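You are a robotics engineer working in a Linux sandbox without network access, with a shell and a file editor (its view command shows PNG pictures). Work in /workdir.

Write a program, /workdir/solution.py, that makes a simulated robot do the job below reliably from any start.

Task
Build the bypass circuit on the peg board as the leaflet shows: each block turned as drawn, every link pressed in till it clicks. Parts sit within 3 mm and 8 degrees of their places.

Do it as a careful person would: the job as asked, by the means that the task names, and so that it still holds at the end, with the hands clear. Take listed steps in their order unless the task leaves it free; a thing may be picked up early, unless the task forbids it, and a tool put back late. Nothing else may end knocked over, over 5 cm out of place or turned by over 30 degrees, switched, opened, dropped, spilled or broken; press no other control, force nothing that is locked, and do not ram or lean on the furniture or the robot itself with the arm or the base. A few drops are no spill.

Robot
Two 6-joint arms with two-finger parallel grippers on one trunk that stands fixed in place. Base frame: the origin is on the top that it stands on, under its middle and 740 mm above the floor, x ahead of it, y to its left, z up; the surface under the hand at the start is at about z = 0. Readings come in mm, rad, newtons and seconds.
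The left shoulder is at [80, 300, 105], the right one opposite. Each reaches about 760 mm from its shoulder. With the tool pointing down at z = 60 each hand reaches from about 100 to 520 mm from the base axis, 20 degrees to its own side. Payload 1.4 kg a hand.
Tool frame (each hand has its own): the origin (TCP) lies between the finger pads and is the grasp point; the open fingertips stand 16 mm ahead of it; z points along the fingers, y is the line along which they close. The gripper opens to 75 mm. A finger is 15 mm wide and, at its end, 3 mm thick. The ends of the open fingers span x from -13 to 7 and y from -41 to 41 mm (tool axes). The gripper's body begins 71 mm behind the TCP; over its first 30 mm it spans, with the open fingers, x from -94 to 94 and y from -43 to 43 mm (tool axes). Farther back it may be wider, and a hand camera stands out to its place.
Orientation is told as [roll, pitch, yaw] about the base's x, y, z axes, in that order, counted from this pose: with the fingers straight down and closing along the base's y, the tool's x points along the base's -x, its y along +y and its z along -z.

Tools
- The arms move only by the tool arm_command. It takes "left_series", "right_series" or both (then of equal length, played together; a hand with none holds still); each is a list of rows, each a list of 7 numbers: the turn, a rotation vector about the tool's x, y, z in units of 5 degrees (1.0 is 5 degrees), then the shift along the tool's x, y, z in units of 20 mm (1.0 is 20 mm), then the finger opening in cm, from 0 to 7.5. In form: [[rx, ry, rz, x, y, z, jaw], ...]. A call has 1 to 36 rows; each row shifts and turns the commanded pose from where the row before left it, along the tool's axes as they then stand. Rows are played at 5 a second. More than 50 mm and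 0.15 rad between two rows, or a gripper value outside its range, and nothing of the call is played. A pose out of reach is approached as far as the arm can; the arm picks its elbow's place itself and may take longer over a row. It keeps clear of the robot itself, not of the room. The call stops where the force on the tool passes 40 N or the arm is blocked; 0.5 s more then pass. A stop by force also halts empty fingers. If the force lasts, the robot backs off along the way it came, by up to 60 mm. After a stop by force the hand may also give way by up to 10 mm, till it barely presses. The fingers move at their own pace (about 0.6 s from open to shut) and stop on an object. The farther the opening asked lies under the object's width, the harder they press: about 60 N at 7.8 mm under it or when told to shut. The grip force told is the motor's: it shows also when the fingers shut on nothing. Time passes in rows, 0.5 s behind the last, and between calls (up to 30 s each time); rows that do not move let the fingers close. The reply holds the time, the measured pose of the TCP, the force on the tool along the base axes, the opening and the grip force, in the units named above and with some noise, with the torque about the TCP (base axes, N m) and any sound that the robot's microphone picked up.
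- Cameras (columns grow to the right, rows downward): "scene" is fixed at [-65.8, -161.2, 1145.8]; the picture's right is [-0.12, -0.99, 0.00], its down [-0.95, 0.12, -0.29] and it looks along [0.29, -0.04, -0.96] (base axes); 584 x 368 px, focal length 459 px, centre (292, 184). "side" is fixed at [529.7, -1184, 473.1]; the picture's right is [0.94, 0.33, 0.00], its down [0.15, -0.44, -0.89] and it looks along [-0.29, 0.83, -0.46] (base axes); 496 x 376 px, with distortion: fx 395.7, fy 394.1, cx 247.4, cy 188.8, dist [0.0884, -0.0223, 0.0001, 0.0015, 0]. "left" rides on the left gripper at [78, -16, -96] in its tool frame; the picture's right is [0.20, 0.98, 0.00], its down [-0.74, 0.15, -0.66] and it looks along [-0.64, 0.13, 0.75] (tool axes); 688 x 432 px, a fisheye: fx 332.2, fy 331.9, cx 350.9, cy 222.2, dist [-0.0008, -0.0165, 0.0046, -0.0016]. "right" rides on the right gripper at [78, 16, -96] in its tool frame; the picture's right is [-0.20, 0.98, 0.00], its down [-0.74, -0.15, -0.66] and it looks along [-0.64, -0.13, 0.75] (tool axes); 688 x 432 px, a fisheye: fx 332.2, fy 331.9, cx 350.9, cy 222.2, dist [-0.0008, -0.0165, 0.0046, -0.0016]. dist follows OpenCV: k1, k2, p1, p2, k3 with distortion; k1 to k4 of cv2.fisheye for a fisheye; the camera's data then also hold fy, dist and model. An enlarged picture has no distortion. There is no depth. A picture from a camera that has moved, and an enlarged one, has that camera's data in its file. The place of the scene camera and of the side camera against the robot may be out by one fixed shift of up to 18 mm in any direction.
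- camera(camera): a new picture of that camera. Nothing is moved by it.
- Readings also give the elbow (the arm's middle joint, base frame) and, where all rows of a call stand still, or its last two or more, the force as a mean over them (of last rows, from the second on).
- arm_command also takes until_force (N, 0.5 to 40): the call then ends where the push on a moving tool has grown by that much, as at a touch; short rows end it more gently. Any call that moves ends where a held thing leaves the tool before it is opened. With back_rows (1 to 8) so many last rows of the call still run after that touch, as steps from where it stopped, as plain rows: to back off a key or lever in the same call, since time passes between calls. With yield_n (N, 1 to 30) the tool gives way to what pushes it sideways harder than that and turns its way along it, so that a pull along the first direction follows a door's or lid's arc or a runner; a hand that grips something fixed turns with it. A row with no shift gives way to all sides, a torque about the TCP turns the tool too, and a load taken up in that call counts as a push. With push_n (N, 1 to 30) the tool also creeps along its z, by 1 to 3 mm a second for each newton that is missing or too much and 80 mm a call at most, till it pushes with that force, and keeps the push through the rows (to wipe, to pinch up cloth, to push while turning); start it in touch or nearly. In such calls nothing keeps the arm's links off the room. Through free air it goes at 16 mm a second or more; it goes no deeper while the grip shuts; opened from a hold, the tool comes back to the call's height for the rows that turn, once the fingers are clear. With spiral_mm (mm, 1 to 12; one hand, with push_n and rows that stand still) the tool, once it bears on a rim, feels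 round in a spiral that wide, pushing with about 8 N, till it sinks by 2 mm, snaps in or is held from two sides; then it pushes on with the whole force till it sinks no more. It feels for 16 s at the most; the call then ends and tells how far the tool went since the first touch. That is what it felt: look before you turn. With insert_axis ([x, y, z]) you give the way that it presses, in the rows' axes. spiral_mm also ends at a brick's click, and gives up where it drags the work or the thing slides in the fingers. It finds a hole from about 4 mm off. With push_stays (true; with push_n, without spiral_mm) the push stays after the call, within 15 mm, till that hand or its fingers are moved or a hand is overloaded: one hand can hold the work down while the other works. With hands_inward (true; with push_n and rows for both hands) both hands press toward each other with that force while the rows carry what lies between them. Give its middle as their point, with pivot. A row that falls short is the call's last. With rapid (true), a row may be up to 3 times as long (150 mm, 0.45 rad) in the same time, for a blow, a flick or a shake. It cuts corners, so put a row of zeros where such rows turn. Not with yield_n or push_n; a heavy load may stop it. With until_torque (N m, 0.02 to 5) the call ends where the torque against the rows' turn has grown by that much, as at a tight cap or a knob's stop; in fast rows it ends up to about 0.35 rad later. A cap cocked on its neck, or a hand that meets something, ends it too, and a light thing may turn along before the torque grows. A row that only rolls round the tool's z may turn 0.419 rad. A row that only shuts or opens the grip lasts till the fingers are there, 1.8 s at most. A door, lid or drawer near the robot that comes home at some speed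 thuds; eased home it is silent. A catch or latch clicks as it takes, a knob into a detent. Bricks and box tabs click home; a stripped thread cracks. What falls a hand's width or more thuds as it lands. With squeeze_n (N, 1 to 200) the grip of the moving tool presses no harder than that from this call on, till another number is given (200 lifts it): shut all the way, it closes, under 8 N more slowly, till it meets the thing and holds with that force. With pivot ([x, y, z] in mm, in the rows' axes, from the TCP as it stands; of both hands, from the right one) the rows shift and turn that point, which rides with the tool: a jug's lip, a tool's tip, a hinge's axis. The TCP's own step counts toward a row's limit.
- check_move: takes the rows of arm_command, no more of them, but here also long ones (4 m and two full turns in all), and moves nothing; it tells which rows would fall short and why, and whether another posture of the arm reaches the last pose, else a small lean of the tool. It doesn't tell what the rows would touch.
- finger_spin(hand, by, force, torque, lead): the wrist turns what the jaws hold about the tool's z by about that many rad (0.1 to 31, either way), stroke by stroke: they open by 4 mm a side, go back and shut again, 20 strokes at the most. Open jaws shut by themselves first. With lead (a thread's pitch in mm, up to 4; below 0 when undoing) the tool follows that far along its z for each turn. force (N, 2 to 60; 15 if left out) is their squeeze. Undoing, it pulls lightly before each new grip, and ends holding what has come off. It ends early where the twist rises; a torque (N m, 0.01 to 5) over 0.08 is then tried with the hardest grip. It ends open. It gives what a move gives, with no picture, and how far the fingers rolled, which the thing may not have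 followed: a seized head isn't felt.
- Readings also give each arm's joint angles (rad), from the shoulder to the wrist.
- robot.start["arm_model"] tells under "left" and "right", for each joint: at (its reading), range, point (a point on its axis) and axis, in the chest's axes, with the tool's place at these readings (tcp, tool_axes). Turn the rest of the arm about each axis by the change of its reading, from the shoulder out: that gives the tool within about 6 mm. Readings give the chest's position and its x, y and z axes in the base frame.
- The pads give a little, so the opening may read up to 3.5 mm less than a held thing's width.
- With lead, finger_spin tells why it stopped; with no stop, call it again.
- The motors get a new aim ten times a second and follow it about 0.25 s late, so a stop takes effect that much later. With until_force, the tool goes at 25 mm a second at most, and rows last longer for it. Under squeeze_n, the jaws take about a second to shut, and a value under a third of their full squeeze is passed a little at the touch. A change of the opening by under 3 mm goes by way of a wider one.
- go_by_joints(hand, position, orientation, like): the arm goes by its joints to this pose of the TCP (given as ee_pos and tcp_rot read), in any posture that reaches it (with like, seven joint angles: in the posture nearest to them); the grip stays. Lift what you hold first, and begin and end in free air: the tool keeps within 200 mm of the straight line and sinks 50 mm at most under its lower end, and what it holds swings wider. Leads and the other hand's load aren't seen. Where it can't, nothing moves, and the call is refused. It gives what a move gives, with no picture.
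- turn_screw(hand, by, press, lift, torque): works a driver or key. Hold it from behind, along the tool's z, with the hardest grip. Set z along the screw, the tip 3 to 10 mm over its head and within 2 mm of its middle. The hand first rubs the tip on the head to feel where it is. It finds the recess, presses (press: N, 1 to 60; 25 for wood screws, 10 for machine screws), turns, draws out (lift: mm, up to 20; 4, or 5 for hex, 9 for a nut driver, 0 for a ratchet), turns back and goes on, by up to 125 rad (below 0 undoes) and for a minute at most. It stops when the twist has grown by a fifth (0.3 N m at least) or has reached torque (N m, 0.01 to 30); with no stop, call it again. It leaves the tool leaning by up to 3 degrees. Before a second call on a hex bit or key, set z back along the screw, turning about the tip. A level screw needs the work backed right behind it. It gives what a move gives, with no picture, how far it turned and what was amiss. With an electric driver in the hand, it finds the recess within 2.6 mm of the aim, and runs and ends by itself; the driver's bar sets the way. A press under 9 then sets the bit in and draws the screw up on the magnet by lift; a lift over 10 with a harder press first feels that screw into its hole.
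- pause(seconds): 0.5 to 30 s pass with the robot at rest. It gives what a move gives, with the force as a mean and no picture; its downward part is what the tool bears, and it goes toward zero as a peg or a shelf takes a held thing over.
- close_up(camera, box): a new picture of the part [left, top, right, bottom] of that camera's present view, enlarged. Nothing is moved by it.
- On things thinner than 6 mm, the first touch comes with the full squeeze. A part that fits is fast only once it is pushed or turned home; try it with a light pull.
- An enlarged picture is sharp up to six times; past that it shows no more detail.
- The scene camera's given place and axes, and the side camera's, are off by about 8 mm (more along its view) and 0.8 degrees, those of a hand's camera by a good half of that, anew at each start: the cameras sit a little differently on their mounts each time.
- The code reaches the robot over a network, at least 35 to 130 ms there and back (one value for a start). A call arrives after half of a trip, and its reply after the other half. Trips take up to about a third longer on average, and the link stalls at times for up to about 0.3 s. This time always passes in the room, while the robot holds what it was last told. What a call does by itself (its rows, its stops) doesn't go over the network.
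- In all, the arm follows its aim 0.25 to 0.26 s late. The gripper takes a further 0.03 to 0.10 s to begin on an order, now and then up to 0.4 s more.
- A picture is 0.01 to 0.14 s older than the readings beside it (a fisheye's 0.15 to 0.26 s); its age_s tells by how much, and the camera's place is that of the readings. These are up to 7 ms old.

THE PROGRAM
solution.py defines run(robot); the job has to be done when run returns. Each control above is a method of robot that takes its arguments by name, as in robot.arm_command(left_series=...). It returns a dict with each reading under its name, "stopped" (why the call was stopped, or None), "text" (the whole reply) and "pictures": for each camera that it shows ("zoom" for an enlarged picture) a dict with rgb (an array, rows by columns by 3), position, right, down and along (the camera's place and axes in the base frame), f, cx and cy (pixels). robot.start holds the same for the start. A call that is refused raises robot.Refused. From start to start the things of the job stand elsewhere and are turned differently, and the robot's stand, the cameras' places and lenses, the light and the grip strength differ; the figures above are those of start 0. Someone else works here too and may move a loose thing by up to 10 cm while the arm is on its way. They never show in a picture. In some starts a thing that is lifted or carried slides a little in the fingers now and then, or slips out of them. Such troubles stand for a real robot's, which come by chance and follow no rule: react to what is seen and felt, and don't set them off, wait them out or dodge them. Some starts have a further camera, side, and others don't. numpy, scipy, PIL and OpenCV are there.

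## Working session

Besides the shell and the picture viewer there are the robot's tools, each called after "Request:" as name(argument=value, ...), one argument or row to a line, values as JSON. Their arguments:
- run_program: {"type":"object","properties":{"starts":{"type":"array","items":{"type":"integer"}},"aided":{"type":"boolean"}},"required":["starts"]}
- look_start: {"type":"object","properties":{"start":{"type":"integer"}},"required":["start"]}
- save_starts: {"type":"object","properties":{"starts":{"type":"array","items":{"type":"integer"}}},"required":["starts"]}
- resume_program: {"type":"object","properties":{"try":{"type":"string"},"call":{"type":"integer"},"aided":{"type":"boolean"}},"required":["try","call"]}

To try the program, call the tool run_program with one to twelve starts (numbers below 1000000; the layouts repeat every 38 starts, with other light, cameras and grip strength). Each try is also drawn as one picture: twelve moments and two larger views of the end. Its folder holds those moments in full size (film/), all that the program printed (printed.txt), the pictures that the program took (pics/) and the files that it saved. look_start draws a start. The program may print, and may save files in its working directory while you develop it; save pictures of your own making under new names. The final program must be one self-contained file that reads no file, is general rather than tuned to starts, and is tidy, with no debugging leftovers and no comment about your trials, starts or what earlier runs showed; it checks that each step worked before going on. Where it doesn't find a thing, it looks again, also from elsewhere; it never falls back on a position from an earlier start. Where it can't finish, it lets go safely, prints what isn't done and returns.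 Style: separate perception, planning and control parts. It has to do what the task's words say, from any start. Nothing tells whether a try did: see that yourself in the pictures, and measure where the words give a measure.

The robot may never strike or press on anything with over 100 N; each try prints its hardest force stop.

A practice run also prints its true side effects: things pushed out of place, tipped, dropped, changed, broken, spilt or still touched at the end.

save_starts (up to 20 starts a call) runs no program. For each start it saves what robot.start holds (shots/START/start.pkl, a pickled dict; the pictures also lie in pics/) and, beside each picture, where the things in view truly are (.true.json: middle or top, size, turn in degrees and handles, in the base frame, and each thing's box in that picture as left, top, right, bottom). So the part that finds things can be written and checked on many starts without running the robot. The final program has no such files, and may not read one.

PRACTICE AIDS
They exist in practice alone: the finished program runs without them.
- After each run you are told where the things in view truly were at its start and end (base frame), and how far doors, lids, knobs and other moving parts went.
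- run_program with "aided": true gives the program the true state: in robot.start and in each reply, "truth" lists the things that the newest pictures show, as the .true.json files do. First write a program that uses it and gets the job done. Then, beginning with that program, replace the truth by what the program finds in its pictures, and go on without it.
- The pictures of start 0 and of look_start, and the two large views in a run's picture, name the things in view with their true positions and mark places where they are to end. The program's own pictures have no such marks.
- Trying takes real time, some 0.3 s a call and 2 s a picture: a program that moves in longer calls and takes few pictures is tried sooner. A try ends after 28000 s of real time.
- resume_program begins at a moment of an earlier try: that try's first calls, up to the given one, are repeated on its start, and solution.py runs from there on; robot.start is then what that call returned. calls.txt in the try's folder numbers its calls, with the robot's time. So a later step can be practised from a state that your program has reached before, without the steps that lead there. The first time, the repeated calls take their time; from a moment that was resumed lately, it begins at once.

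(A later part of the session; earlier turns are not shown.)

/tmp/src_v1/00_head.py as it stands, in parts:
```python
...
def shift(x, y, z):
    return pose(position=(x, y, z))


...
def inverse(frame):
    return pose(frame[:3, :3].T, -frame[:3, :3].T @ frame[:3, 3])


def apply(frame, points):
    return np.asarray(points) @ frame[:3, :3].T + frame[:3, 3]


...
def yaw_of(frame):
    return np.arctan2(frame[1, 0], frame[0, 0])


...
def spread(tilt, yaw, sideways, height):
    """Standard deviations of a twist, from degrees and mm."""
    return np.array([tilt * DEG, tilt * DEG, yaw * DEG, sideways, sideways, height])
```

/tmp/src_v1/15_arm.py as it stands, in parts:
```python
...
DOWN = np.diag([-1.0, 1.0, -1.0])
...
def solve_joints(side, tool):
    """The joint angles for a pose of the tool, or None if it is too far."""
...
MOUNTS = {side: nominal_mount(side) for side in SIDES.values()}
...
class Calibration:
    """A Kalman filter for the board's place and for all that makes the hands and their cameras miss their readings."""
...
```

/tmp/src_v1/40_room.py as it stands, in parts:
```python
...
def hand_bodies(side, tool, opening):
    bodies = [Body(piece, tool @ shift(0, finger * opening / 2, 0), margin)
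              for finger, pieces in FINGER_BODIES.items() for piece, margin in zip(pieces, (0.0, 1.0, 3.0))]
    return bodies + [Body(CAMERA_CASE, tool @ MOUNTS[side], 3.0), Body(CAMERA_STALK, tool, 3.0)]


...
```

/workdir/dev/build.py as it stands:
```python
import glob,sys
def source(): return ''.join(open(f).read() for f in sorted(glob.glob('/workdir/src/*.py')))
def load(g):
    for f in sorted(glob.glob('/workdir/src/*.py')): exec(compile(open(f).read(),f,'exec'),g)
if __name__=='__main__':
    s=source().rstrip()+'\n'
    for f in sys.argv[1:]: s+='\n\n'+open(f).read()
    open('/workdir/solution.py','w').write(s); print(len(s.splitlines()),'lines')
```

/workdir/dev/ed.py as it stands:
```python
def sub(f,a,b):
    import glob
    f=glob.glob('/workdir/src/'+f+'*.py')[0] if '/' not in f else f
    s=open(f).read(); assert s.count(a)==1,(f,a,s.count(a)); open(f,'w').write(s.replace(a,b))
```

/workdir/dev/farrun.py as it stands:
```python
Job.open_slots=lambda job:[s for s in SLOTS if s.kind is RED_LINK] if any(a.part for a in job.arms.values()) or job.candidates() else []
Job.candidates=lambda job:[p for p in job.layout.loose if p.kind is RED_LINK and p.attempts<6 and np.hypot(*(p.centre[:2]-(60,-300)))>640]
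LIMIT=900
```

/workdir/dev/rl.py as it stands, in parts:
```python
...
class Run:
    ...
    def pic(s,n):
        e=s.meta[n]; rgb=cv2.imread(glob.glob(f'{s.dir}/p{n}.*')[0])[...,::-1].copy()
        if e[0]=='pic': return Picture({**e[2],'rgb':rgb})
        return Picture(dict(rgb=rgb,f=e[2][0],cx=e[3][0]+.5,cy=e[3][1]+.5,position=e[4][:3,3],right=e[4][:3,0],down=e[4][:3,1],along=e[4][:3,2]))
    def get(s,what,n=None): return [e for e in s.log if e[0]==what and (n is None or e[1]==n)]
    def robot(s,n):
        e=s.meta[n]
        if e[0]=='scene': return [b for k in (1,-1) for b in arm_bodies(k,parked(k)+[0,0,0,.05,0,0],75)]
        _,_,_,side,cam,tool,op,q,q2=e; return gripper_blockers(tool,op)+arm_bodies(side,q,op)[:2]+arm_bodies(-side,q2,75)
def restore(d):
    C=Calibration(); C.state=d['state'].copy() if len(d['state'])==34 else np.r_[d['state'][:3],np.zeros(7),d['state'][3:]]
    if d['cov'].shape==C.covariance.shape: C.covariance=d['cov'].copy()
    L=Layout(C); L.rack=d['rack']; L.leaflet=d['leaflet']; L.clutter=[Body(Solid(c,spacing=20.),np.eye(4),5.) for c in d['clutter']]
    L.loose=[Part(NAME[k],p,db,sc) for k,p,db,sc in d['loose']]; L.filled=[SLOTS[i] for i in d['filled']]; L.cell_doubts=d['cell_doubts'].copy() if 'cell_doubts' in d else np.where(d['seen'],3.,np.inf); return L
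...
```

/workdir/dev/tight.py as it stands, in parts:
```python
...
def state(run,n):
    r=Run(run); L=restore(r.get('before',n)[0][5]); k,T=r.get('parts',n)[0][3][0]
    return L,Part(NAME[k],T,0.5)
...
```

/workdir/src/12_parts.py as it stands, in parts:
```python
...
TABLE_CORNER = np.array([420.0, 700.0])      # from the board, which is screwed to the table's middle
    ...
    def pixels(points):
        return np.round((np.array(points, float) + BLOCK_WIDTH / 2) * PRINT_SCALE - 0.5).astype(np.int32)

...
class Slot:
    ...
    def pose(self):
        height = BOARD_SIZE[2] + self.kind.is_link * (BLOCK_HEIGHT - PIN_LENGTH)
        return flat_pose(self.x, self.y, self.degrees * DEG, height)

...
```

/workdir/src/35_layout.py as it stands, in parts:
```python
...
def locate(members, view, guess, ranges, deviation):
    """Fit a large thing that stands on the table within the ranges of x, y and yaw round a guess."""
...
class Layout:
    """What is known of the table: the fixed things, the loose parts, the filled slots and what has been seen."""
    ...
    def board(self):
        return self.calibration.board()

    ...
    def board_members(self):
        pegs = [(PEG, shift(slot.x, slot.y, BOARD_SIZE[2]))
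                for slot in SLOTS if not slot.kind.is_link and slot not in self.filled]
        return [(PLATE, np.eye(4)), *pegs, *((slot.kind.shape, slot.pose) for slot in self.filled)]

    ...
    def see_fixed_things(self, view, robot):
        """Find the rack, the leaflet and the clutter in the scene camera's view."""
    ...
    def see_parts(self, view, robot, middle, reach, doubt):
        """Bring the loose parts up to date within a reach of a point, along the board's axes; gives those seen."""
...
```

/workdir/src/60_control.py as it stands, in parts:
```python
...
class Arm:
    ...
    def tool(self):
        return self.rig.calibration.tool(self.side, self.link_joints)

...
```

```bash
cd /workdir/dev; export OMP_NUM_THREADS=1; ls -la --time-style=full-iso ../runs/035_start109 ../runs/035_start33 | cut -c24-; cat > t.py <<'E'
from rl import *
import resource
R=Run('035_start109'); n=[e[1] for e in R.log if e[0]=='scene'][0]; p=R.pic(n); L=Layout(Calibration()); print(p.rgb.shape)
for ranges in ((120,440,6),(180,520,60)):
    t=time.time(); fit=locate(L.board_members(),(p,p.told),shift(320,0,0),ranges,spread(0.8,2,10,10)); print(time.time()-t,fit.support,resource.getrusage(0).ru_maxrss/1e3)
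L.calibration.state[:3]=(*fit.pose[:2,3],yaw_of(fit.pose))
v=(p,L.board@inverse(fit.pose)@p.told); arms=R.robot(n)
t=time.time(); L.see_fixed_things(v,arms); print(time.time()-t,resource.getrusage(0).ru_maxrss/1e3)
E
time python3 t.py; sed -n 1,135p ../src/20_vision.py
```

```text
ent    4096 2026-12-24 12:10:28.554667985 +0000 .
ent    4096 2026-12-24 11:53:39.582625428 +0000 ..
ent     351 1970-01-01 00:00:00.000000000 +0000 calls.txt
ent    4096 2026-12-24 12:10:28.542667984 +0000 film
ent 1088043 1970-01-01 00:00:00.000000000 +0000 film.png
ent   27345 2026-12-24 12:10:20.126667629 +0000 log.pkl
ent     499 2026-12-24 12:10:20.122667629 +0000 out.txt
ent 2317554 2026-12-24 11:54:01.422626349 +0000 p18.png
ent  410952 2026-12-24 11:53:44.050625616 +0000 p2.png
ent  396171 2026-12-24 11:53:49.974625866 +0000 p6.png
ent    4096 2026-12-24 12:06:59.490659167 +0000 pics
ent      10 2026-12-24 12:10:20.122667629 +0000 printed.txt
ent  141647 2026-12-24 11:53:38.991344904 +0000 solution.py



ent    4096 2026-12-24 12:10:10.810667236 +0000 .
ent    4096 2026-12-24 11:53:39.582625428 +0000 ..
ent     329 1970-01-01 00:00:00.000000000 +0000 calls.txt
ent    4096 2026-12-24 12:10:10.674667231 +0000 film
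ent 1123109 1970-01-01 00:00:00.000000000 +0000 film.png
ent     176 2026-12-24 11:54:03.138626422 +0000 out.txt
ent 2812019 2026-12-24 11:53:58.658626233 +0000 p18.png
ent  442204 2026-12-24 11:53:43.014625573 +0000 p2.png
ent  418212 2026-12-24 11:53:48.518625805 +0000 p6.png
ent    4096 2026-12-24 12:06:59.466659166 +0000 pics
ent       0 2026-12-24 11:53:39.244515365 +0000 printed.txt
ent  141647 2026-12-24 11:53:38.700601856 +0000 solution.py
(1104, 1752, 3)
2.035444498062134 0.2657596868560376 470.288
12.453513383865356 0.7843740594064108 1482.144
2.780740976333618 1482.144
# ======================================================================
# Perception: pictures and the fitting of shapes to their edges
# ======================================================================

class Picture:
    """A camera picture with its lens model."""

    def __init__(self, data):
        self.rgb = data["rgb"]
        self.height, self.width = self.rgb.shape[:2]
        self.focal = np.array([data["f"], data.get("fy", data["f"])])
        self.centre = np.array([data["cx"], data["cy"]]) - 0.5
        self.fisheye = data["dist"] if data.get("model") == "fisheye" else None
        u, _, vt = np.linalg.svd(np.stack([data["right"], data["down"], data["along"]], 1))
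        self.told = pose(u @ vt, data["position"])
        self.smooth = cv2.GaussianBlur(self.rgb.astype(np.float32), (0, 0), 0.7)
        self._maps = {}

    def project(self, points):
        """Pixels of points given in the camera's frame."""
        if self.fisheye is None:
            return points[..., :2] / np.maximum(points[..., 2:], 1e-3) * self.focal + self.centre
        x, y, z = points[..., 0], points[..., 1], points[..., 2]
        radius = np.sqrt(x * x + y * y) + 1e-9
        angle = np.minimum(np.arctan2(radius, z), 1.5)
        square, (k1, k2, k3, k4) = angle * angle, self.fisheye
        scale = angle * (1 + square * (k1 + square * (k2 + square * (k3 + square * k4)))) / radius
        return np.stack([x * scale * self.focal[0] + self.centre[0], y * scale * self.focal[1] + self.centre[1]], -1)

    def contains(self, pixels, border=3):
        u, v = pixels[..., 0], pixels[..., 1]
        inside = (u > border) & (v > border) & (u < self.width - 1 - border) & (v < self.height - 1 - border)
        if self.fisheye is not None:
            inside &= (u - self.centre[0]) ** 2 + (v - self.centre[1]) ** 2 < self.focal[0] ** 2
        return inside

    def sample(self, pixels):
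        grid = pixels.astype(np.float32)
        return cv2.remap(self.smooth, grid[..., 0], grid[..., 1], cv2.INTER_LINEAR, borderMode=cv2.BORDER_REPLICATE)

    def edge_offsets(self, pixels, normals, signs, reach, keep=4):
        """The strongest edges across each pixel: offsets along the normal, and strengths."""
        steps = np.arange(-reach - 2, reach + 3)
        line = pixels[:, None] + steps[:, None] * normals[:, None]
        along = normals[:, None, ::-1] * [1, -1]
        profile = sum(self.sample(line + s * along) for s in (-1.5, 0, 1.5)) / 3
        slope = (profile[:, 2:] - profile[:, :-2]) / 2
        bright = slope.mean(-1)
        tint = np.linalg.norm(slope - bright[..., None], axis=-1)
        strength = np.where(signs[:, None] == 0, np.hypot(bright, 1.5 * tint), np.maximum(bright * signs[:, None], 0))
        left, middle, right = strength[:, :-2], strength[:, 1:-1], strength[:, 2:]
        peaks = np.where((middle > left) & (middle >= right), middle, 0)
        offsets = steps[2:-2] + 0.5 * (left - right) / np.minimum(left - 2 * middle + right, -1e-6)
        best = np.argsort(-peaks, 1)[:, :keep]
        return np.take_along_axis(offsets, best, 1), np.take_along_axis(peaks, best, 1)

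    def edge_maps(self, blur):
        """Edge evidence for eight directions of the normal, spread over `blur` pixels."""
        if blur in self._maps:
            return self._maps[blur]
        gx, gy = (cv2.Sobel(self.smooth, cv2.CV_32F, *order, scale=1 / 8) for order in ((1, 0), (0, 1)))
        xx, xy, yy = (cv2.transform(a * b, np.ones((1, 3))) for a, b in ((gx, gx), (gx, gy), (gy, gy)))
        slopes = [np.sqrt(np.abs(math.cos(a) ** 2 * xx + math.sin(2 * a) * xy + math.sin(a) ** 2 * yy))
                  for a in np.arange(8) * np.pi / 8]
        maps = []
        for index, across in enumerate(slopes):
            evidence = np.clip(cv2.GaussianBlur(across - 1.5 * slopes[index - 4], (0, 0), 1.0) / 5, 0, 1)
            evidence = cv2.dilate(evidence, np.ones((2 * int(blur / 2) + 1,) * 2, np.uint8))
            maps.append(cv2.GaussianBlur(evidence, (0, 0), blur / 2))
        return self._maps.setdefault(blur, np.array(maps))


def stitched(whole, tiles, scale):
    """One sharp picture, `scale` times the size of the whole one, from enlarged tiles of it."""
    rgb = cv2.resize(whole["rgb"], None, fx=scale, fy=scale, interpolation=cv2.INTER_CUBIC)
    lens = {key: whole[key] * scale for key in ("f", "cx", "cy")}
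    for tile in tiles:
        zoom = lens["f"] / tile["f"]
        warp = np.array([[zoom, 0, lens["cx"] - 0.5 - zoom * (tile["cx"] - 0.5)],
                         [0, zoom, lens["cy"] - 0.5 - zoom * (tile["cy"] - 0.5)]])
        ones = np.ones(tile["rgb"].shape[:2], np.uint8)
        covered = cv2.warpAffine(ones, warp, rgb.shape[1::-1], flags=cv2.INTER_NEAREST)
        rgb[covered > 0] = cv2.warpAffine(tile["rgb"], warp, rgb.shape[1::-1], flags=cv2.INTER_CUBIC,
                                          borderMode=cv2.BORDER_REPLICATE)[covered > 0]
    return Picture({**whole, **lens, "fy": lens["f"], "rgb": rgb})


@dataclass
class Fit:
    pose: np.ndarray          # of the fitted group, in the frame of the view
    information: np.ndarray   # 6 x 6, on a twist in the group's own frame
    support: float            # share of the visible outline that lies on an edge
    firmness: float           # the same share for the edges of the worst supported direction
    count: int                # number of visible outline points
    score: float              # outline points on an edge less those off one, less the strain on the prior

    @property
    def covariance(self):
        return np.linalg.inv(self.information + np.diag(spread(30, 30, 100, 100) ** -2))


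def visible_outline(members, blockers, group, camera):
    """Outline of the members (shape, pose in the group) in the group's frame.

    The blocking bodies stand in the same frame as the group and the camera.
    """
    eye = apply(inverse(group), camera[:3, 3])
    found = []
    for index, (shape, frame) in enumerate(members):
        points, tangents, signs = shape.outline(apply(inverse(frame), eye))
        found.append((apply(frame, points), tangents @ frame[:3, :3].T, signs, np.full(len(signs), index)))
    points, tangents, signs, owners = map(np.concatenate, zip(*found))
    shown = ~hidden(apply(group, points), camera[:3, 3], blockers)
    for index, (shape, frame) in enumerate(members):
        others = shown & (owners != index)
        shown[others] = ~hidden(points[others], eye, [Body(solid, frame, -0.05) for solid in shape.covers])
    return points[shown], tangents[shown], signs[shown]


def image_normals(picture, seen, points, tangents):
    """Pixels of outline points and the unit normals to the left of their tangents."""
    pixels = picture.project(apply(seen, points))
    along = unit(picture.project(apply(seen, points + 0.05 * tangents)) - pixels)
    return pixels, along[..., ::-1] * [1, -1]


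def fit_pose(members, view, guess, deviation, blockers=(), reaches=(3.0, 1.5, 0.8), start=None):
    """Fit a rigid group of shapes to the edges in a view (picture, camera pose).

    The guess with its deviation (of a twist in the group's frame) is the prior.
    Edges are sought within each of the reaches (mm) in turn.
    """
    picture, camera = view
    prior = np.diag(1 / np.square(deviation))
    group = guess if start is None else start
real	0m18.509s
user	0m16.729s
sys	0m1.542s
```

```bash
cd /workdir/dev; export OMP_NUM_THREADS=1; python3 - <<'E'
from ed import sub
sub('20','probes.append(pixels[:, ::max(1, len(points) // 8)])','probes.append(pixels[:, ::max(1, len(points) // 8)].astype(np.float32))')
E
cat >> t.py <<'E'
t=time.time(); L.see_parts(v,arms,L.board[:3,3],TABLE_CORNER,3.); print(time.time()-t,resource.getrusage(0).ru_maxrss/1e3); print(*map(ps,L.loose))
E
python3 t.py; python3 build.py trace.py farrun.py
```

```text
(1104, 1752, 3)
1.8340978622436523 0.2657596868560376 470.276
10.745500564575195 0.7843740594064108 470.276
2.5479557514190674 470.276
16.350951194763184 470.276
sen(314,182,9 up 133 s234) sho(415,-373,5 down 117 s233) coi(277,-11,9 up 47 s221) lon(758,-237,12 up 40 s214) sho(459,-473,13 up -159 s213) tee(212,-81,9 up -59 s208) sho(367,-415,13 up -141 s207) tee(176,-176,9 up -109 s205) lon(747,-467,12 up 105 s187) elb(213,43,9 up 116 s185) elb(263,125,9 up 177 s178) lon(742,-300,12 up 132 s178) lon(384,-447,12 up 52 s174) inl(345,-30,9 up -145 s147) sho(604,-229,15 up 141 s144) sho(331,-286,12 up -172 s138) out(50,105,9 up -14 s136) elb(98,29,9 up -66 s132) sho(346,-360,12 up -169 s119)
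2717 lines
```

Request:
run_program(
  starts=[33,71,109],
  aided=true,
)

```text
start 33: the program ran to its end; ended at 483 s after 183 calls; force stops 0; side effects: none; picture: runs/036_start33/film.png
truly, at the start (base frame, mm): inlet block middle [341.0, -41.0, 9.0], turned -145.0 degrees; outlet block middle [47.0, 93.0, 9.0], turned -14.0 degrees; tee block middle [208.0, -91.0, 9.0], turned 121.0 degrees; tee block middle [173.0, -186.0, 9.0], turned 71.0 degrees; coil block middle [273.0, -22.0, 9.0], turned -133.0 degrees; sensor block middle [310.0, 171.0, 9.0], turned 133.0 degrees; elbow block middle [0.0, -152.0, 9.0], turned 167.0 degrees; elbow block middle [95.0, 18.0, 9.0], turned -66.0 degrees; elbow block middle [210.0, 32.0, 9.0], turned 116.0 degrees; elbow block middle [259.0, 114.0, 9.0], turned 178.0 degrees; short link middle [328.0, -296.0, 9.0], turned -172.0 degrees; short link middle [365.0, -424.0, 9.0], turned 39.0 degrees; short link middle [457.0, -482.0, 9.0], turned 21.0 degrees; short link middle [600.0, -237.0, 11.0], turned 140.0 degrees; short link middle [412.0, -383.0, 9.0], turned 117.0 degrees; short link middle [343.0, -369.0, 9.0], turned -169.0 degrees
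truly, at the end (base frame, mm): inlet block middle [341.0, -41.0, 9.0], turned -145.0 degrees; outlet block middle [47.0, 93.0, 9.0], turned -14.0 degrees; tee block middle [208.0, -91.0, 9.0], turned 121.0 degrees; tee block middle [173.0, -186.0, 9.0], turned 71.0 degrees; coil block middle [273.0, -22.0, 9.0], turned -133.0 degrees; sensor block middle [310.0, 171.0, 9.0], turned 133.0 degrees; elbow block middle [0.0, -152.0, 9.0], turned 167.0 degrees; elbow block middle [95.0, 18.0, 9.0], turned -66.0 degrees; elbow block middle [210.0, 32.0, 9.0], turned 116.0 degrees; elbow block middle [259.0, 114.0, 9.0], turned 178.0 degrees; short link middle [328.0, -296.0, 9.0], turned -172.0 degrees; short link middle [365.0, -424.0, 9.0], turned 39.0 degrees; short link middle [457.0, -482.0, 9.0], turned 21.0 degrees; short link middle [600.0, -237.0, 11.0], turned 140.0 degrees; short link middle [412.0, -383.0, 9.0], turned 117.0 degrees; short link middle [343.0, -369.0, 9.0], turned -169.0 degrees
Trouble: the right hand didn't get the long link.
Trouble: the right hand didn't get the long link.
Trouble: the long link isn't where it was.
Not done: inlet block at (0, 90) on the board; tee block at (0, 30) on the board; outlet block at (0, -30) on the board; tee block at (0, -90) on the board; elbow block at (72, 30) on the board; coil block at (72, -30) on the board; elbow block at (72, -90) on the board; elbow block at (-72, 30) on the board; sensor block at (-72, -30) on the board; elbow block at (-72, -90) on the board; long link at (36, 30) on the board; long link at (36, -90) on the board; long link at (-36, 30) on the board; long link at (-36, -90) on the board; short link at (0, 60) on the board; short link at (0, -60) on the board; short link at (72, 0) on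 the board; short link at (72, -60) on the board; short link at (-72, 0) on the board; short link at (-72, -60) on the board.

start 71: the program ran to its end; ended at 517 s after 175 calls; force stops 0; side effects: none; picture: runs/036_start71/film.png
truly, at the start (base frame, mm): inlet block middle [341.0, -41.0, 9.0], turned -145.0 degrees; outlet block middle [47.0, 93.0, 9.0], turned -14.0 degrees; tee block middle [208.0, -91.0, 9.0], turned 121.0 degrees; tee block middle [173.0, -186.0, 9.0], turned 71.0 degrees; coil block middle [273.0, -22.0, 9.0], turned -133.0 degrees; sensor block middle [310.0, 171.0, 9.0], turned 133.0 degrees; elbow block middle [0.0, -152.0, 9.0], turned 167.0 degrees; elbow block middle [95.0, 18.0, 9.0], turned -66.0 degrees; elbow block middle [210.0, 32.0, 9.0], turned 116.0 degrees; elbow block middle [259.0, 114.0, 9.0], turned 178.0 degrees; short link middle [328.0, -296.0, 9.0], turned -172.0 degrees; short link middle [365.0, -424.0, 9.0], turned 39.0 degrees; short link middle [457.0, -482.0, 9.0], turned 21.0 degrees; short link middle [600.0, -237.0, 11.0], turned 140.0 degrees; short link middle [412.0, -383.0, 9.0], turned 117.0 degrees; short link middle [343.0, -369.0, 9.0], turned -169.0 degrees
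truly, at the end (base frame, mm): inlet block middle [341.0, -41.0, 9.0], turned -145.0 degrees; outlet block middle [47.0, 93.0, 9.0], turned -14.0 degrees; tee block middle [208.0, -91.0, 9.0], turned 121.0 degrees; tee block middle [173.0, -186.0, 9.0], turned 71.0 degrees; coil block middle [273.0, -22.0, 9.0], turned -133.0 degrees; sensor block middle [310.0, 171.0, 9.0], turned 133.0 degrees; elbow block middle [0.0, -152.0, 9.0], turned 167.0 degrees; elbow block middle [95.0, 18.0, 9.0], turned -66.0 degrees; elbow block middle [210.0, 32.0, 9.0], turned 116.0 degrees; elbow block middle [259.0, 114.0, 9.0], turned 178.0 degrees; short link middle [328.0, -296.0, 9.0], turned -172.0 degrees; short link middle [365.0, -424.0, 9.0], turned 39.0 degrees; short link middle [457.0, -482.0, 9.0], turned 21.0 degrees; short link middle [600.0, -237.0, 11.0], turned 140.0 degrees; short link middle [412.0, -383.0, 9.0], turned 117.0 degrees; short link middle [343.0, -369.0, 9.0], turned -169.0 degrees
Trouble: the right hand didn't get the long link.
Trouble: the right hand didn't get the long link.
Trouble: no grasp was found on the long link.
Trouble: there is no way to take the long link.
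Not done: inlet block at (0, 90) on the board; tee block at (0, 30) on the board; outlet block at (0, -30) on the board; tee block at (0, -90) on the board; elbow block at (72, 30) on the board; coil block at (72, -30) on the board; elbow block at (72, -90) on the board; elbow block at (-72, 30) on the board; sensor block at (-72, -30) on the board; elbow block at (-72, -90) on the board; long link at (36, 30) on the board; long link at (36, -90) on the board; long link at (-36, 30) on the board; long link at (-36, -90) on the board; short link at (0, 60) on the board; short link at (0, -60) on the board; short link at (72, 0) on the board; short link at (72, -60) on the board; short link at (-72, 0) on the board; short link at (-72, -60) on the board.

start 109: the program ran to its end; ended at 458 s after 173 calls; force stops 0; side effects: none; picture: runs/036_start109/film.png
truly, at the start (base frame, mm): inlet block middle [341.0, -41.0, 9.0], turned -145.0 degrees; outlet block middle [47.0, 93.0, 9.0], turned -14.0 degrees; tee block middle [208.0, -91.0, 9.0], turned 121.0 degrees; tee block middle [173.0, -186.0, 9.0], turned 71.0 degrees; coil block middle [273.0, -22.0, 9.0], turned -133.0 degrees; sensor block middle [310.0, 171.0, 9.0], turned 133.0 degrees; elbow block middle [0.0, -152.0, 9.0], turned 167.0 degrees; elbow block middle [95.0, 18.0, 9.0], turned -66.0 degrees; elbow block middle [210.0, 32.0, 9.0], turned 116.0 degrees; elbow block middle [259.0, 114.0, 9.0], turned 178.0 degrees; short link middle [328.0, -296.0, 9.0], turned -172.0 degrees; short link middle [365.0, -424.0, 9.0], turned 39.0 degrees; short link middle [457.0, -482.0, 9.0], turned 21.0 degrees; short link middle [600.0, -237.0, 11.0], turned 140.0 degrees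; short link middle [412.0, -383.0, 9.0], turned 117.0 degrees; short link middle [343.0, -369.0, 9.0], turned -169.0 degrees
truly, at the end (base frame, mm): inlet block middle [341.0, -41.0, 9.0], turned -145.0 degrees; outlet block middle [47.0, 93.0, 9.0], turned -14.0 degrees; tee block middle [208.0, -91.0, 9.0], turned 121.0 degrees; tee block middle [173.0, -186.0, 9.0], turned 71.0 degrees; coil block middle [273.0, -22.0, 9.0], turned -133.0 degrees; sensor block middle [310.0, 171.0, 9.0], turned 133.0 degrees; elbow block middle [0.0, -152.0, 9.0], turned 167.0 degrees; elbow block middle [95.0, 18.0, 9.0], turned -66.0 degrees; elbow block middle [210.0, 32.0, 9.0], turned 116.0 degrees; elbow block middle [259.0, 114.0, 9.0], turned 178.0 degrees; short link middle [328.0, -296.0, 9.0], turned -172.0 degrees; short link middle [365.0, -424.0, 9.0], turned 39.0 degrees; short link middle [457.0, -482.0, 9.0], turned 21.0 degrees; short link middle [600.0, -237.0, 11.0], turned 140.0 degrees; short link middle [412.0, -383.0, 9.0], turned 117.0 degrees; short link middle [343.0, -369.0, 9.0], turned -169.0 degrees
Trouble: the right hand didn't get the long link.
Trouble: the right hand didn't get the long link.
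Trouble: the long link isn't where it was.
Trouble: the long link isn't where it was.
Not done: inlet block at (0, 90) on the board; tee block at (0, 30) on the board; outlet block at (0, -30) on the board; tee block at (0, -90) on the board; elbow block at (72, 30) on the board; coil block at (72, -30) on the board; elbow block at (72, -90) on the board; elbow block at (-72, 30) on the board; sensor block at (-72, -30) on the board; elbow block at (-72, -90) on the board; long link at (36, 30) on the board; long link at (36, -90) on the board; long link at (-36, 30) on the board; long link at (-36, -90) on the board; short link at (0, 60) on the board; short link at (0, -60) on the board; short link at (72, 0) on the board; short link at (72, -60) on the board; short link at (-72, 0) on the board; short link at (-72, -60) on the board.
```

```bash
cd /workdir/runs; for s in 33 71 109; do echo == $s; sed -n '/SETUP/,$p' 036_start$s/out.txt | cut -c1-230; done; cat ../dev/show.py; grep -c NOPATH 036_start*/out.txt; grep board 036_start33/out.txt | cut -c1-150
```

```text
== 33
  54  128  SETUP [ 422.4 -208.2    0.8] [array([ 0.2,  0.2, -0.2,  1.5, -1. , -0.2]), array([ 0.3,  0.1, -0.2,  2. , -1.9, -0.3])] real 148
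  54  128  plan 14s 3 ('R', 'lon(730,-313,12 up 132 s221)', 'axis', 1, 'g8.0 c19.2 care2')
  58  166   parts p58 1s lon(728,-315,11 up 131 s251) lon(746,-251,10 up 39 s167)
  58  166  plan 5s 1 ('R', 'lon(728,-315,11 up 131 s251)', 'axis', 1, 'g9.6 c19.6 care2')
  63  176   parts p63 1s lon(747,-251,11 up 39 s200) lon(728,-315,11 up 131 s178)
  63  176  plan 6s 1 ('R', 'lon(728,-315,11 up 131 s178)', 'axis', 1, 'g8.0 c18.0 care2')
  67  185   parts p67 2s lon(728,-314,12 up 131 s269) lon(745,-250,12 up 39 s193)
  67  185  plan 5s 1 ('R', 'lon(728,-314,12 up 131 s269)', 'axis', 1, 'g8.0 c18.9 care2')
  72  196   grip off [-0.1  0.4 -0.   0.1 -0.4 -1.3]
  73  197  RECOVER the right hand didn't get the long link [(74.9, array([-108.6,  486.3,  156.3])), (0.0, array([ 720.1, -308.3,   25.1]))]
  77  202  plan 18s 3 ('R', 'lon(728,-314,12 up 131 s269)', 'axis', 1, 'g9.6 c19.4 care2')
  81  221   parts p81 1s lon(747,-251,11 up 39 s195) lon(744,-304,5 up 127 s61)
  81  221  plan 20s 1 ('R', 'lon(744,-304,5 up 127 s61)', 'axis', 1, 'g11.2 c21.1 care3')
  84  243   parts p84 1s lon(745,-251,11 up 38 s248) lon(739,-301,6 up 127 s117)
  84  243  plan 13s 1 ('R', 'lon(739,-301,6 up 127 s117)', 'axis', 1, 'g9.2 c19.6 care3')
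  89  263   grip off [-0.3 -0.3  0.1 -1.2  1.  -0.2]
  94  267   ROLLED [90.  -0.  -0.   0.  12.5 12.5]
  94  267   load p93 9.9 new [-0.3  2.8  0.1 -4.1 -0.1  6.1]
  94  267  HANDOVER [260.   0. 140.]
  99  278   load p98 9.9 m [ 0.1 -0.   0.  -0.   0.   0. ]
 105  293   offered p104 [ 4.4 -0.3  0.9]
 110  300   grip off [ 0.2 -0.5  0.1 -0.1 -1.2 -0.2]
 119  320   load p118 56.6 new [ 0.  0.  0. -0.  0.  0.]
 121  328  SETDOWN [324.2  32.6   0. ] up
 124  329   load p123 56.6 m [ 0.  0.  0. -0.  0.  0.]
 130  338  plan 9s 2 ('R', 'lon(734,-480,12 up 105 s161)', 'axis', 1, 'g8.9 c20.4 care2')
 138  374   parts p138 1s lon(732,-482,11 up 105 s241)
 138  374  plan 4s 1 ('R', 'lon(732,-482,11 up 105 s241)', 'axis', 1, 'g10.9 c20.1 care2')
 143  384   grip off [0.  0.3 0.1 0.8 0.  0.1]
 144  386  RECOVER the right hand didn't get the long link [(73.0, array([-114.4,  492.2,  158.3])), (0.0, array([ 725.6, -474.2,   23.6]))]
 148  391  plan 12s 2 ('R', 'lon(745,-251,11 up 38 s248)', 'axis', 1, 'g11.7 c22.5 care2')
 152  411   parts p152 1s lon(744,-251,12 up 40 s119)
 152  411  plan 4s 1 ('R', 'lon(744,-251,12 up 40 s119)', 'axis', 1, 'g11.7 c20.8 care2')
 157  423   grip off [ 0.1  0.3 -0.3  1.1 -1.  -0.2]
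 162  427   load p161 10.6 new [ 0.4  1.5  1.5 -0.6  0.1  5.9]
 164  435  SETDOWN [ 252.5 -264.2    0. ] up
 167  436   load p166 10.6 m [-0.1  0.  -0.   0.   0.   0. ]
 173  446  plan 9s 1 ('R', 'lon(732,-482,11 up 105 s241)', 'axis', 1, 'g10.7 c22.9 care2')
 177  465   parts p177 1s
 177  465  LOSE lon(732,-482,11 up 105 s241)
 177  465   forget lon(732,-482,11 up 105 s241)
 177  465  RECOVER the long link isn't where it was [(73.0, array([-114.3,  491.9,  158. ])), (71.1, array([ 706.2, -456.5,   41.6]))]
 180  469  INSPECT [ 732.2 -481.9   11.3]
 183  483  END real 514
== 71
  53  130  SETUP [ 422.4 -206.4    0.8] [array([ 0.4,  0.1,  0.4,  1.4, -1.2, -0.2]), array([ 0.6,  0.6, -0.6,  2.2, -1.9, -0.7])] real 145
  53  130  plan 15s 3 ('R', 'lon(730,-313,12 up 131 s127)', 'axis', 1, 'g8.1 c19.2 care2')
  57  165   parts p57 1s lon(748,-247,11 up -141 s186) lon(729,-310,12 up 131 s158)
  57  165  plan 5s 1 ('R', 'lon(729,-310,12 up 131 s158)', 'axis', 1, 'g8.1 c18.0 care2')
  62  177   grip off [-0.5  0.   0.  -2.1  2.1 -2.2]
  63  178  RECOVER the right hand didn't get the long link [(75.0, array([-109.2,  488.4,  155.6])), (0.0, array([ 718.8, -301. ,   30.5]))]
  67  183  plan 20s 3 ('R', 'lon(729,-310,12 up 131 s158)', 'axis', 1, 'g10.2 c19.3 care2')
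  70  202   parts p70 1s lon(748,-248,11 up -140 s144) lon(750,-303,2 up 130 s97)
  70  202  plan 21s 1 ('R', 'lon(750,-303,2 up 130 s97)', 'axis', 1, 'g13.3 c25.4 care3')
  73  224   parts p73 1s lon(746,-246,11 up -141 s191) lon(747,-299,3 up 131 s62)
  73  224  plan 14s 1 ('R', 'lon(747,-299,3 up 131 s62)', 'axis', 1, 'g11.2 c21.3 care3')
  78  244   grip off [-0.2  0.3 -0.2  0.5 -0.3 -0.4]
  83  248   ROLLED [90.   0.   0.   0.  12.5 12.5]
  83  248   load p82 9.7 new [ 0.   3.2 -0.3 -0.5 -0.3 -1.7]
  83  248  HANDOVER [260.   0. 140.]
  88  259   load p87 9.7 m [ 0. -0.  0.  0. -0. -0.]
  94  275   offered p93 [ 3.7 -0.8  1. ]
  99  282   grip off [ 0.4 -0.2  0.1 -1.2 -0.1  0.4]
 108  302   load p107 56.8 new [ 0.  0.  0. -0.  0.  0.]
 110  310  SETDOWN [324.2  34.4   0. ] up
 113  311   load p112 56.8 m [ 0.  0.  0. -0.  0.  0.]
 119  321  plan 9s 2 ('R', 'lon(734,-479,12 up 105 s122)', 'axis', 1, 'g10.9 c20.7 care2')
 127  357   parts p127 1s lon(734,-481,10 up 105 s246)
 127  357  plan 5s 1 ('R', 'lon(734,-481,10 up 105 s246)', 'axis', 1, 'g10.9 c21.1 care2')
 132  369   grip off [ 0.2  0.2 -0.2  1.4 -2.2 -0.8]
 133  370  RECOVER the right hand didn't get the long link [(72.8, array([-110.8,  489.3,  155.1])), (14.5, array([ 727.3, -473.4,   22.7]))]
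 137  375  plan 13s 2 ('R', 'lon(746,-246,11 up -141 s191)', 'axis', 1, 'g11.7 c23.4 care2')
 141  395   parts p141 1s lon(746,-246,12 up -140 s194)
 141  395  plan 4s 1 ('R', 'lon(746,-246,12 up -140 s194)', 'axis', 1, 'g12.1 c22.2 care2')
 146  408   grip off [ 0.2  0.1 -0.  -0.5 -0.3  0. ]
 151  412   load p150 10.6 new [ 0.1 -3.9 -0.4  2.4 -0.1  3.7]
 153  422  SETDOWN [ 252.4 -262.4    0. ] up
 156  424   load p155 10.6 m [ 0. -0.  0.  0. -0.  0.]
 160  430    ! stopped in row 3 (right hand): touch  10.0 [[-0.3, 0.5, 3.0]]
 162  433  plan 8s 1 ('R', 'lon(734,-481,10 up 105 s246)', 'axis', 1, 'g10.9 c25.2 care2')
 166  451   parts p166 1s lon(724,-491,-1 up 99 s152)
 166  451  plan 19s 1 None
 166  451  RECOVER no grasp was found on the long link [(72.8, array([-110.9,  489.4,  155.3])), (73.3, array([ 710.7, -451.4,   45.2]))]
 169  474  plan 26s 1 None
 169  474  RECOVER there is no way to take the long link [(72.8, array([-110.9,  489.4,  155.3])), (73.3, array([ 693.4, -433.2,   52.1]))]
 172  503  INSPECT [ 723.7 -491.    -0.9]
 175  517  END real 554
== 109
  51  128  SETUP [ 421.9 -207.7    0.8] [array([ 0.3,  0.2,  0.4,  1.2, -1. , -0.2]), array([ 0.5,  0.2, -0. ,  1.9, -2. , -0.4])] real 142
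  51  128  plan 15s 3 ('R', 'lon(734,-479,12 up 105 s187)', 'axis', 1, 'g10.9 c20.7 care2')
  55  168   parts p55 1s lon(734,-478,11 up 105 s224)
  55  168  plan 5s 1 ('R', 'lon(734,-478,11 up 105 s224)', 'axis', 1, 'g10.9 c20.3 care2')
  60  179   grip off [ 0.2  0.3 -0.3  1.1 -0.5 -0.9]
  61  180  RECOVER the right hand didn't get the long link [(74.9, array([-110.6,  487. ,  156.3])), (0.0, array([ 729. , -469.5,   25. ]))]
  65  185  plan 19s 3 ('R', 'lon(746,-249,12 up 40 s214)', 'axis', 1, 'g11.7 c22.2 care2')
  69  208   parts p69 1s lon(731,-310,11 up 132 s234) lon(745,-248,12 up 40 s118)
  69  208  plan 7s 1 ('R', 'lon(745,-248,12 up 40 s118)', 'axis', 1, 'g11.7 c21.1 care2')
  74  220   grip off [-0.2  0.2  0.1  0.4  1.8 -0.2]
  79  224   load p78 10.8 new [ 0.  -1.7 -0.5 -1.8  0.   0. ]
  81  232  SETDOWN [ 252.  -263.8    0. ] up
  84  233   load p83 10.8 m [-0.  0. -0. -0.  0.  0.]
  90  242  plan 16s 2 ('R', 'lon(731,-310,11 up 132 s234)', 'axis', 1, 'g8.0 c19.5 care2')
  94  266   parts p94 2s lon(730,-313,11 up 131 s251)
  94  266  plan 5s 1 ('R', 'lon(730,-313,11 up 131 s251)', 'axis', 1, 'g8.0 c18.2 care2')
  99  279   grip off [ 0.  -0.1  0.3  0.2  0.   0.1]
 100  280  RECOVER the right hand didn't get the long link [(74.9, array([-110.6,  486.9,  156.4])), (14.7, array([ 723. , -307.2,   23.9]))]
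 104  285  plan 19s 2 ('R', 'lon(730,-313,11 up 131 s251)', 'axis', 1, 'g9.6 c20.0 care2')
 108  307   parts p108 1s
 108  307  LOSE lon(730,-313,11 up 131 s251)
 108  307   forget lon(730,-313,11 up 131 s251)
 108  307  RECOVER the long link isn't where it was [(74.9, array([-110.6,  486.9,  156.4])), (64.8, array([ 688.9, -291.2,   49.6]))]
 111  311  INSPECT [ 729.6 -313.1   11.1]
 114  315   parts p114 1s lon(751,-296,3 lie 133 s139)
 114  315  plan 15s 2 ('R', 'lon(734,-478,11 up 105 s224)', 'axis', 1, 'g10.7 c22.7 care2')
 117  335   parts p117 1s
 117  335  LOSE lon(734,-478,11 up 105 s224)
 117  335   forget lon(734,-478,11 up 105 s224)
 117  335  RECOVER the long link isn't where it was [(74.9, array([-110.6,  486.9,  156.4])), (70.7, array([ 705.7, -447. ,   45.4]))]
 120  339  INSPECT [ 734.2 -477.8   11. ]
 120  339  plan 12s 1 ('R', 'lon(751,-296,3 lie 133 s139)', 'axis', 2, 'g11.2 c24.0 care3')
 124  355   parts p124 1s lon(748,-298,5 lie 132 s142)
 124  355  plan 6s 1 ('R', 'lon(748,-298,5 lie 132 s142)', 'axis', 2, 'g10.5 c29.3 care2')
 129  368   grip off [ 0.4  0.1  0.1  0.2 -1.4 -1.1]
 134  372   load p133 9.8 new [-0.5  2.5  0.  -0.6  0.   3.2]
 134  372  HANDOVER [260.   0. 140.]
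 139  383   load p138 9.8 m [ 0. -0.  0.  0.  0. -0.]
 145  398   offered p144 [-0.9 -1.4  0.5]
 150  405   grip off [-0.2 -0.1  0.2 -0.1 -0.1  0.1]
 159  425   load p158 56.7 new [ 0.  0.  0. -0.  0.  0.]
 161  434  SETDOWN [323.5  33.    0. ] up
 164  435   load p163 56.7 m [ 0.  0.  0. -0.  0.  0.]
 173  458  END real 493
import os,sys
from rl import *
r=Run(sys.argv[1]); ims=[]; S=int(os.environ.get('S',340))
for a in sys.argv[2:]:
    n,_,at=a.partition('@'); n=int(n); p=r.pic(n); im=p.rgb[...,::-1]
    if at:
        v=[float(x) for x in at.split(',')]; e=r.meta[n]
        cam=e[4] if e[0]=='pic' else [x for x in r.get('before',n)][0][2]
        u=p.project(apply(inverse(cam),np.array(v[:3]))); d=np.linalg.norm(cam[:3,3]-v[:3]); h=int((v[3] if len(v)>3 else 60)*p.focal[0]/d)
        im=cv2.getRectSubPix(np.ascontiguousarray(im),(2*h,2*h),tuple(map(float,u)))
    im=cv2.resize(im,(S,int(S*im.shape[0]/im.shape[1])),interpolation=cv2.INTER_CUBIC); o=np.zeros((S,S,3),np.uint8); o[:im.shape[0]]=im[:S]; ims.append(label(o,str(n)))
sheet(ims,int(os.environ.get('C',4)))
036_start109/out.txt:1
036_start33/out.txt:1
036_start71/out.txt:1
  23   57   board p23 0.49 1267 [  0.2  -0.3  -0.5 -22.3  -4.9   2.1] doubt [ 2.5  3.5  2.8 33.7 14.4 30.3]
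  26   62   board p26 0.77 1279 [ -0.7  -0.2  -0.1 -32.6 -11.8   0.8] doubt [ 2.8  3.6  2.4 33.6 14.3 30. ]
  29   69   board p29 0.68 1367 [-0.8  0.8 -0.2 -0.6 -3.8  3.8] doubt [0.8 0.5 0.8 4.8 3.  2.2]
  32   73   board p32 0.80 1258 [ 0.2 -0.1  0.1  0.1  1.7  0.1] doubt [0.2 0.2 0.2 0.9 1.2 0.8]
  35   76   board p35 0.77 1273 [ 0.   0.   0.3  1.2 -0.4 -0. ] doubt [0.1 0.1 0.1 0.8 0.8 0.6]
  43  104   board p43 0.73 1133 [ 1.4 -2.1 -0.4  9.2  2.8 -2.1] doubt [ 2.1  2.8  2.2 10.8  8.1 10. ]
  47  114   board p47 0.75 1316 [-0.6 -0.2  0.2 -0.6 -0.   0.4] doubt [0.4 0.5 0.3 2.4 2.2 2.1]
  50  118   board p50 0.81 1158 [-0.1 -0.2  0.1  1.4  0.4  0.4] doubt [0.2 0.2 0.2 0.8 0.8 0.5]
  54  128   board p54 0.75 1266 [-0.2 -0.1 -0.   0.9  0.2  0.1] doubt [0.2 0.1 0.1 0.7 0.7 0.4]
```

```bash
cd /workdir/dev; export OMP_NUM_THREADS=1; cat > t.py <<'E'
from rl import *
for name,calls in (('036_start33',(72,89,143,157)),('036_start71',(62,78,132,146)),('036_start109',(60,74,99,129))):
    R=Run(name); L=restore(R.get('before')[-1][5])
    for c in calls:
        e=R.get('cmd',c)[0][3]; told=pose(Rotation.from_euler("xyz", e["right_tcp_rot"]).as_matrix() @ DOWN,e["right_ee_pos"]); j=solve_joints(-1,told); T=L.calibration.tool(-1,j)
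        B=hand_bodies(-1,T,35); low=[apply(b.pose,b.solid.corners)[:,2].min() for b in B]
        print(name,c,'lean %.0f'%np.degrees(np.arccos(-T[2,2])),'ytilt %.0f'%np.degrees(np.arcsin(T[2,1])),'cam',apply(T,MOUNTS[-1][:3,3]),'low',np.round(low),'elbow %.2f'%j[2],e['right_ft_force'])
E
python3 t.py; grep -n "class Room" -A32 ../src/10_shapes.py; python3 show.py 036_start33 67 81 138 177 152 93 161 142 2>&1 | tail -1; S=500 C=3 python3 show.py 036_start33 67 81 138 177 152 161
```

```text
036_start33 72 lean 51 ytilt 27 cam [ 645.46 -210.5    42.16] low [ 1. 15. 30. 18. 36. 58. 25. 25.] elbow 0.91 [-3.1, 0.1, 0.0]
036_start33 89 lean 52 ytilt 13 cam [ 634.55 -219.32   21.44] low [-1. 14. 33.  7. 24. 46.  6. 13.] elbow 0.66 [-4.8, -0.4, -0.4]
036_start33 143 lean 57 ytilt 38 cam [ 701.29 -353.31   44.27] low [ 0. 12. 22. 24. 39. 59. 27. 20.] elbow 0.78 [-4.0, 0.4, -0.2]
036_start33 157 lean 49 ytilt -28 cam [ 625.77 -341.86   34.12] low [18. 36. 60.  0. 16. 32. 19. 32.] elbow 0.77 [-3.4, -0.6, -0.3]
036_start71 62 lean 44 ytilt 23 cam [ 626.08 -221.33   59.11] low [ 5. 22. 42. 20. 39. 65. 43. 45.] elbow 0.54 [1.4, 0.9, 0.9]
036_start71 78 lean 53 ytilt 14 cam [ 635.44 -224.91   20.71] low [-2. 13. 31.  8. 24. 46.  5. 12.] elbow 0.66 [-5.7, -0.3, 2.0]
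036_start71 132 lean 55 ytilt 36 cam [ 702.87 -352.35   42.47] low [-1. 12. 23. 21. 37. 58. 25. 20.] elbow 0.66 [-1.6, 1.9, 6.4]
036_start71 146 lean 49 ytilt -20 cam [ 620.32 -323.61   32.15] low [19. 37. 60.  6. 22. 40. 18. 31.] elbow 0.61 [-4.4, 0.5, -0.7]
036_start109 60 lean 57 ytilt 38 cam [ 701.29 -348.77   44.15] low [-0. 12. 22. 23. 39. 59. 27. 20.] elbow 0.79 [-5.6, 1.4, 3.9]
036_start109 74 lean 49 ytilt -28 cam [ 624.69 -335.12   33.06] low [17. 35. 59. -0. 15. 31. 18. 31.] elbow 0.78 [-4.8, -0.4, 1.4]
036_start109 99 lean 52 ytilt 27 cam [ 648.85 -209.1    39.73] low [-0. 14. 29. 17. 34. 56. 23. 22.] elbow 0.89 [-3.2, 0.2, 0.3]
036_start109 129 lean 52 ytilt 17 cam [ 644.29 -213.75   25.79] low [-1. 14. 31. 10. 27. 49. 10. 15.] elbow 0.58 [-1.3, 1.6, 3.7]
89:class Room:
90-    """Bodies to keep clear of, above a floor."""
91-
92-    def __init__(self, bodies, floor=-np.inf):
93-        self.bodies, self.floor = bodies, floor
94-        self.centres = np.array([apply(body.pose, body.solid.centre) for body in bodies])
95-        self.reaches = np.array([body.solid.radius + body.margin for body in bodies])
96-        self.planes = [body.solid.planes @ inverse(body.pose) - [0, 0, 0, body.margin] for body in bodies]
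97-
98-    def clearance(self, movers, enough=10.0):
99-        """The least gap between the movers and the room, margins taken off, or `enough`."""
100-        def gap(points, planes):
101-            return (points @ planes[:, :3].T + planes[:, 3]).max(-1).min()
102-
103-        least = enough
104-        for mover in movers:
105-            centre, reach = apply(mover.pose, mover.solid.centre), mover.solid.radius + mover.margin
106-            if centre[2] - reach - self.floor < least:
107-                least = min(least, apply(mover.pose, mover.solid.corners)[:, 2].min() - mover.margin - self.floor)
108-            for index in np.flatnonzero(np.linalg.norm(self.centres - centre, axis=1) - self.reaches - reach < least):
109-                if gap(centre, self.planes[index]) - reach < least:
110-                    body = self.bodies[index]
111-                    corners = apply(inverse(mover.pose) @ body.pose, body.solid.corners)
112-                    least = min(least, gap(corners, mover.solid.planes) - body.margin - mover.margin,
113-                                gap(apply(mover.pose, mover.solid.hull_points), self.planes[index]) - mover.margin)
114-        return least
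115-
116-
117-@dataclass
118-class Marks:
119-    """Lines on a surface."""
120-    points: np.ndarray
121-    tangents: np.ndarray
KeyError: 142
```

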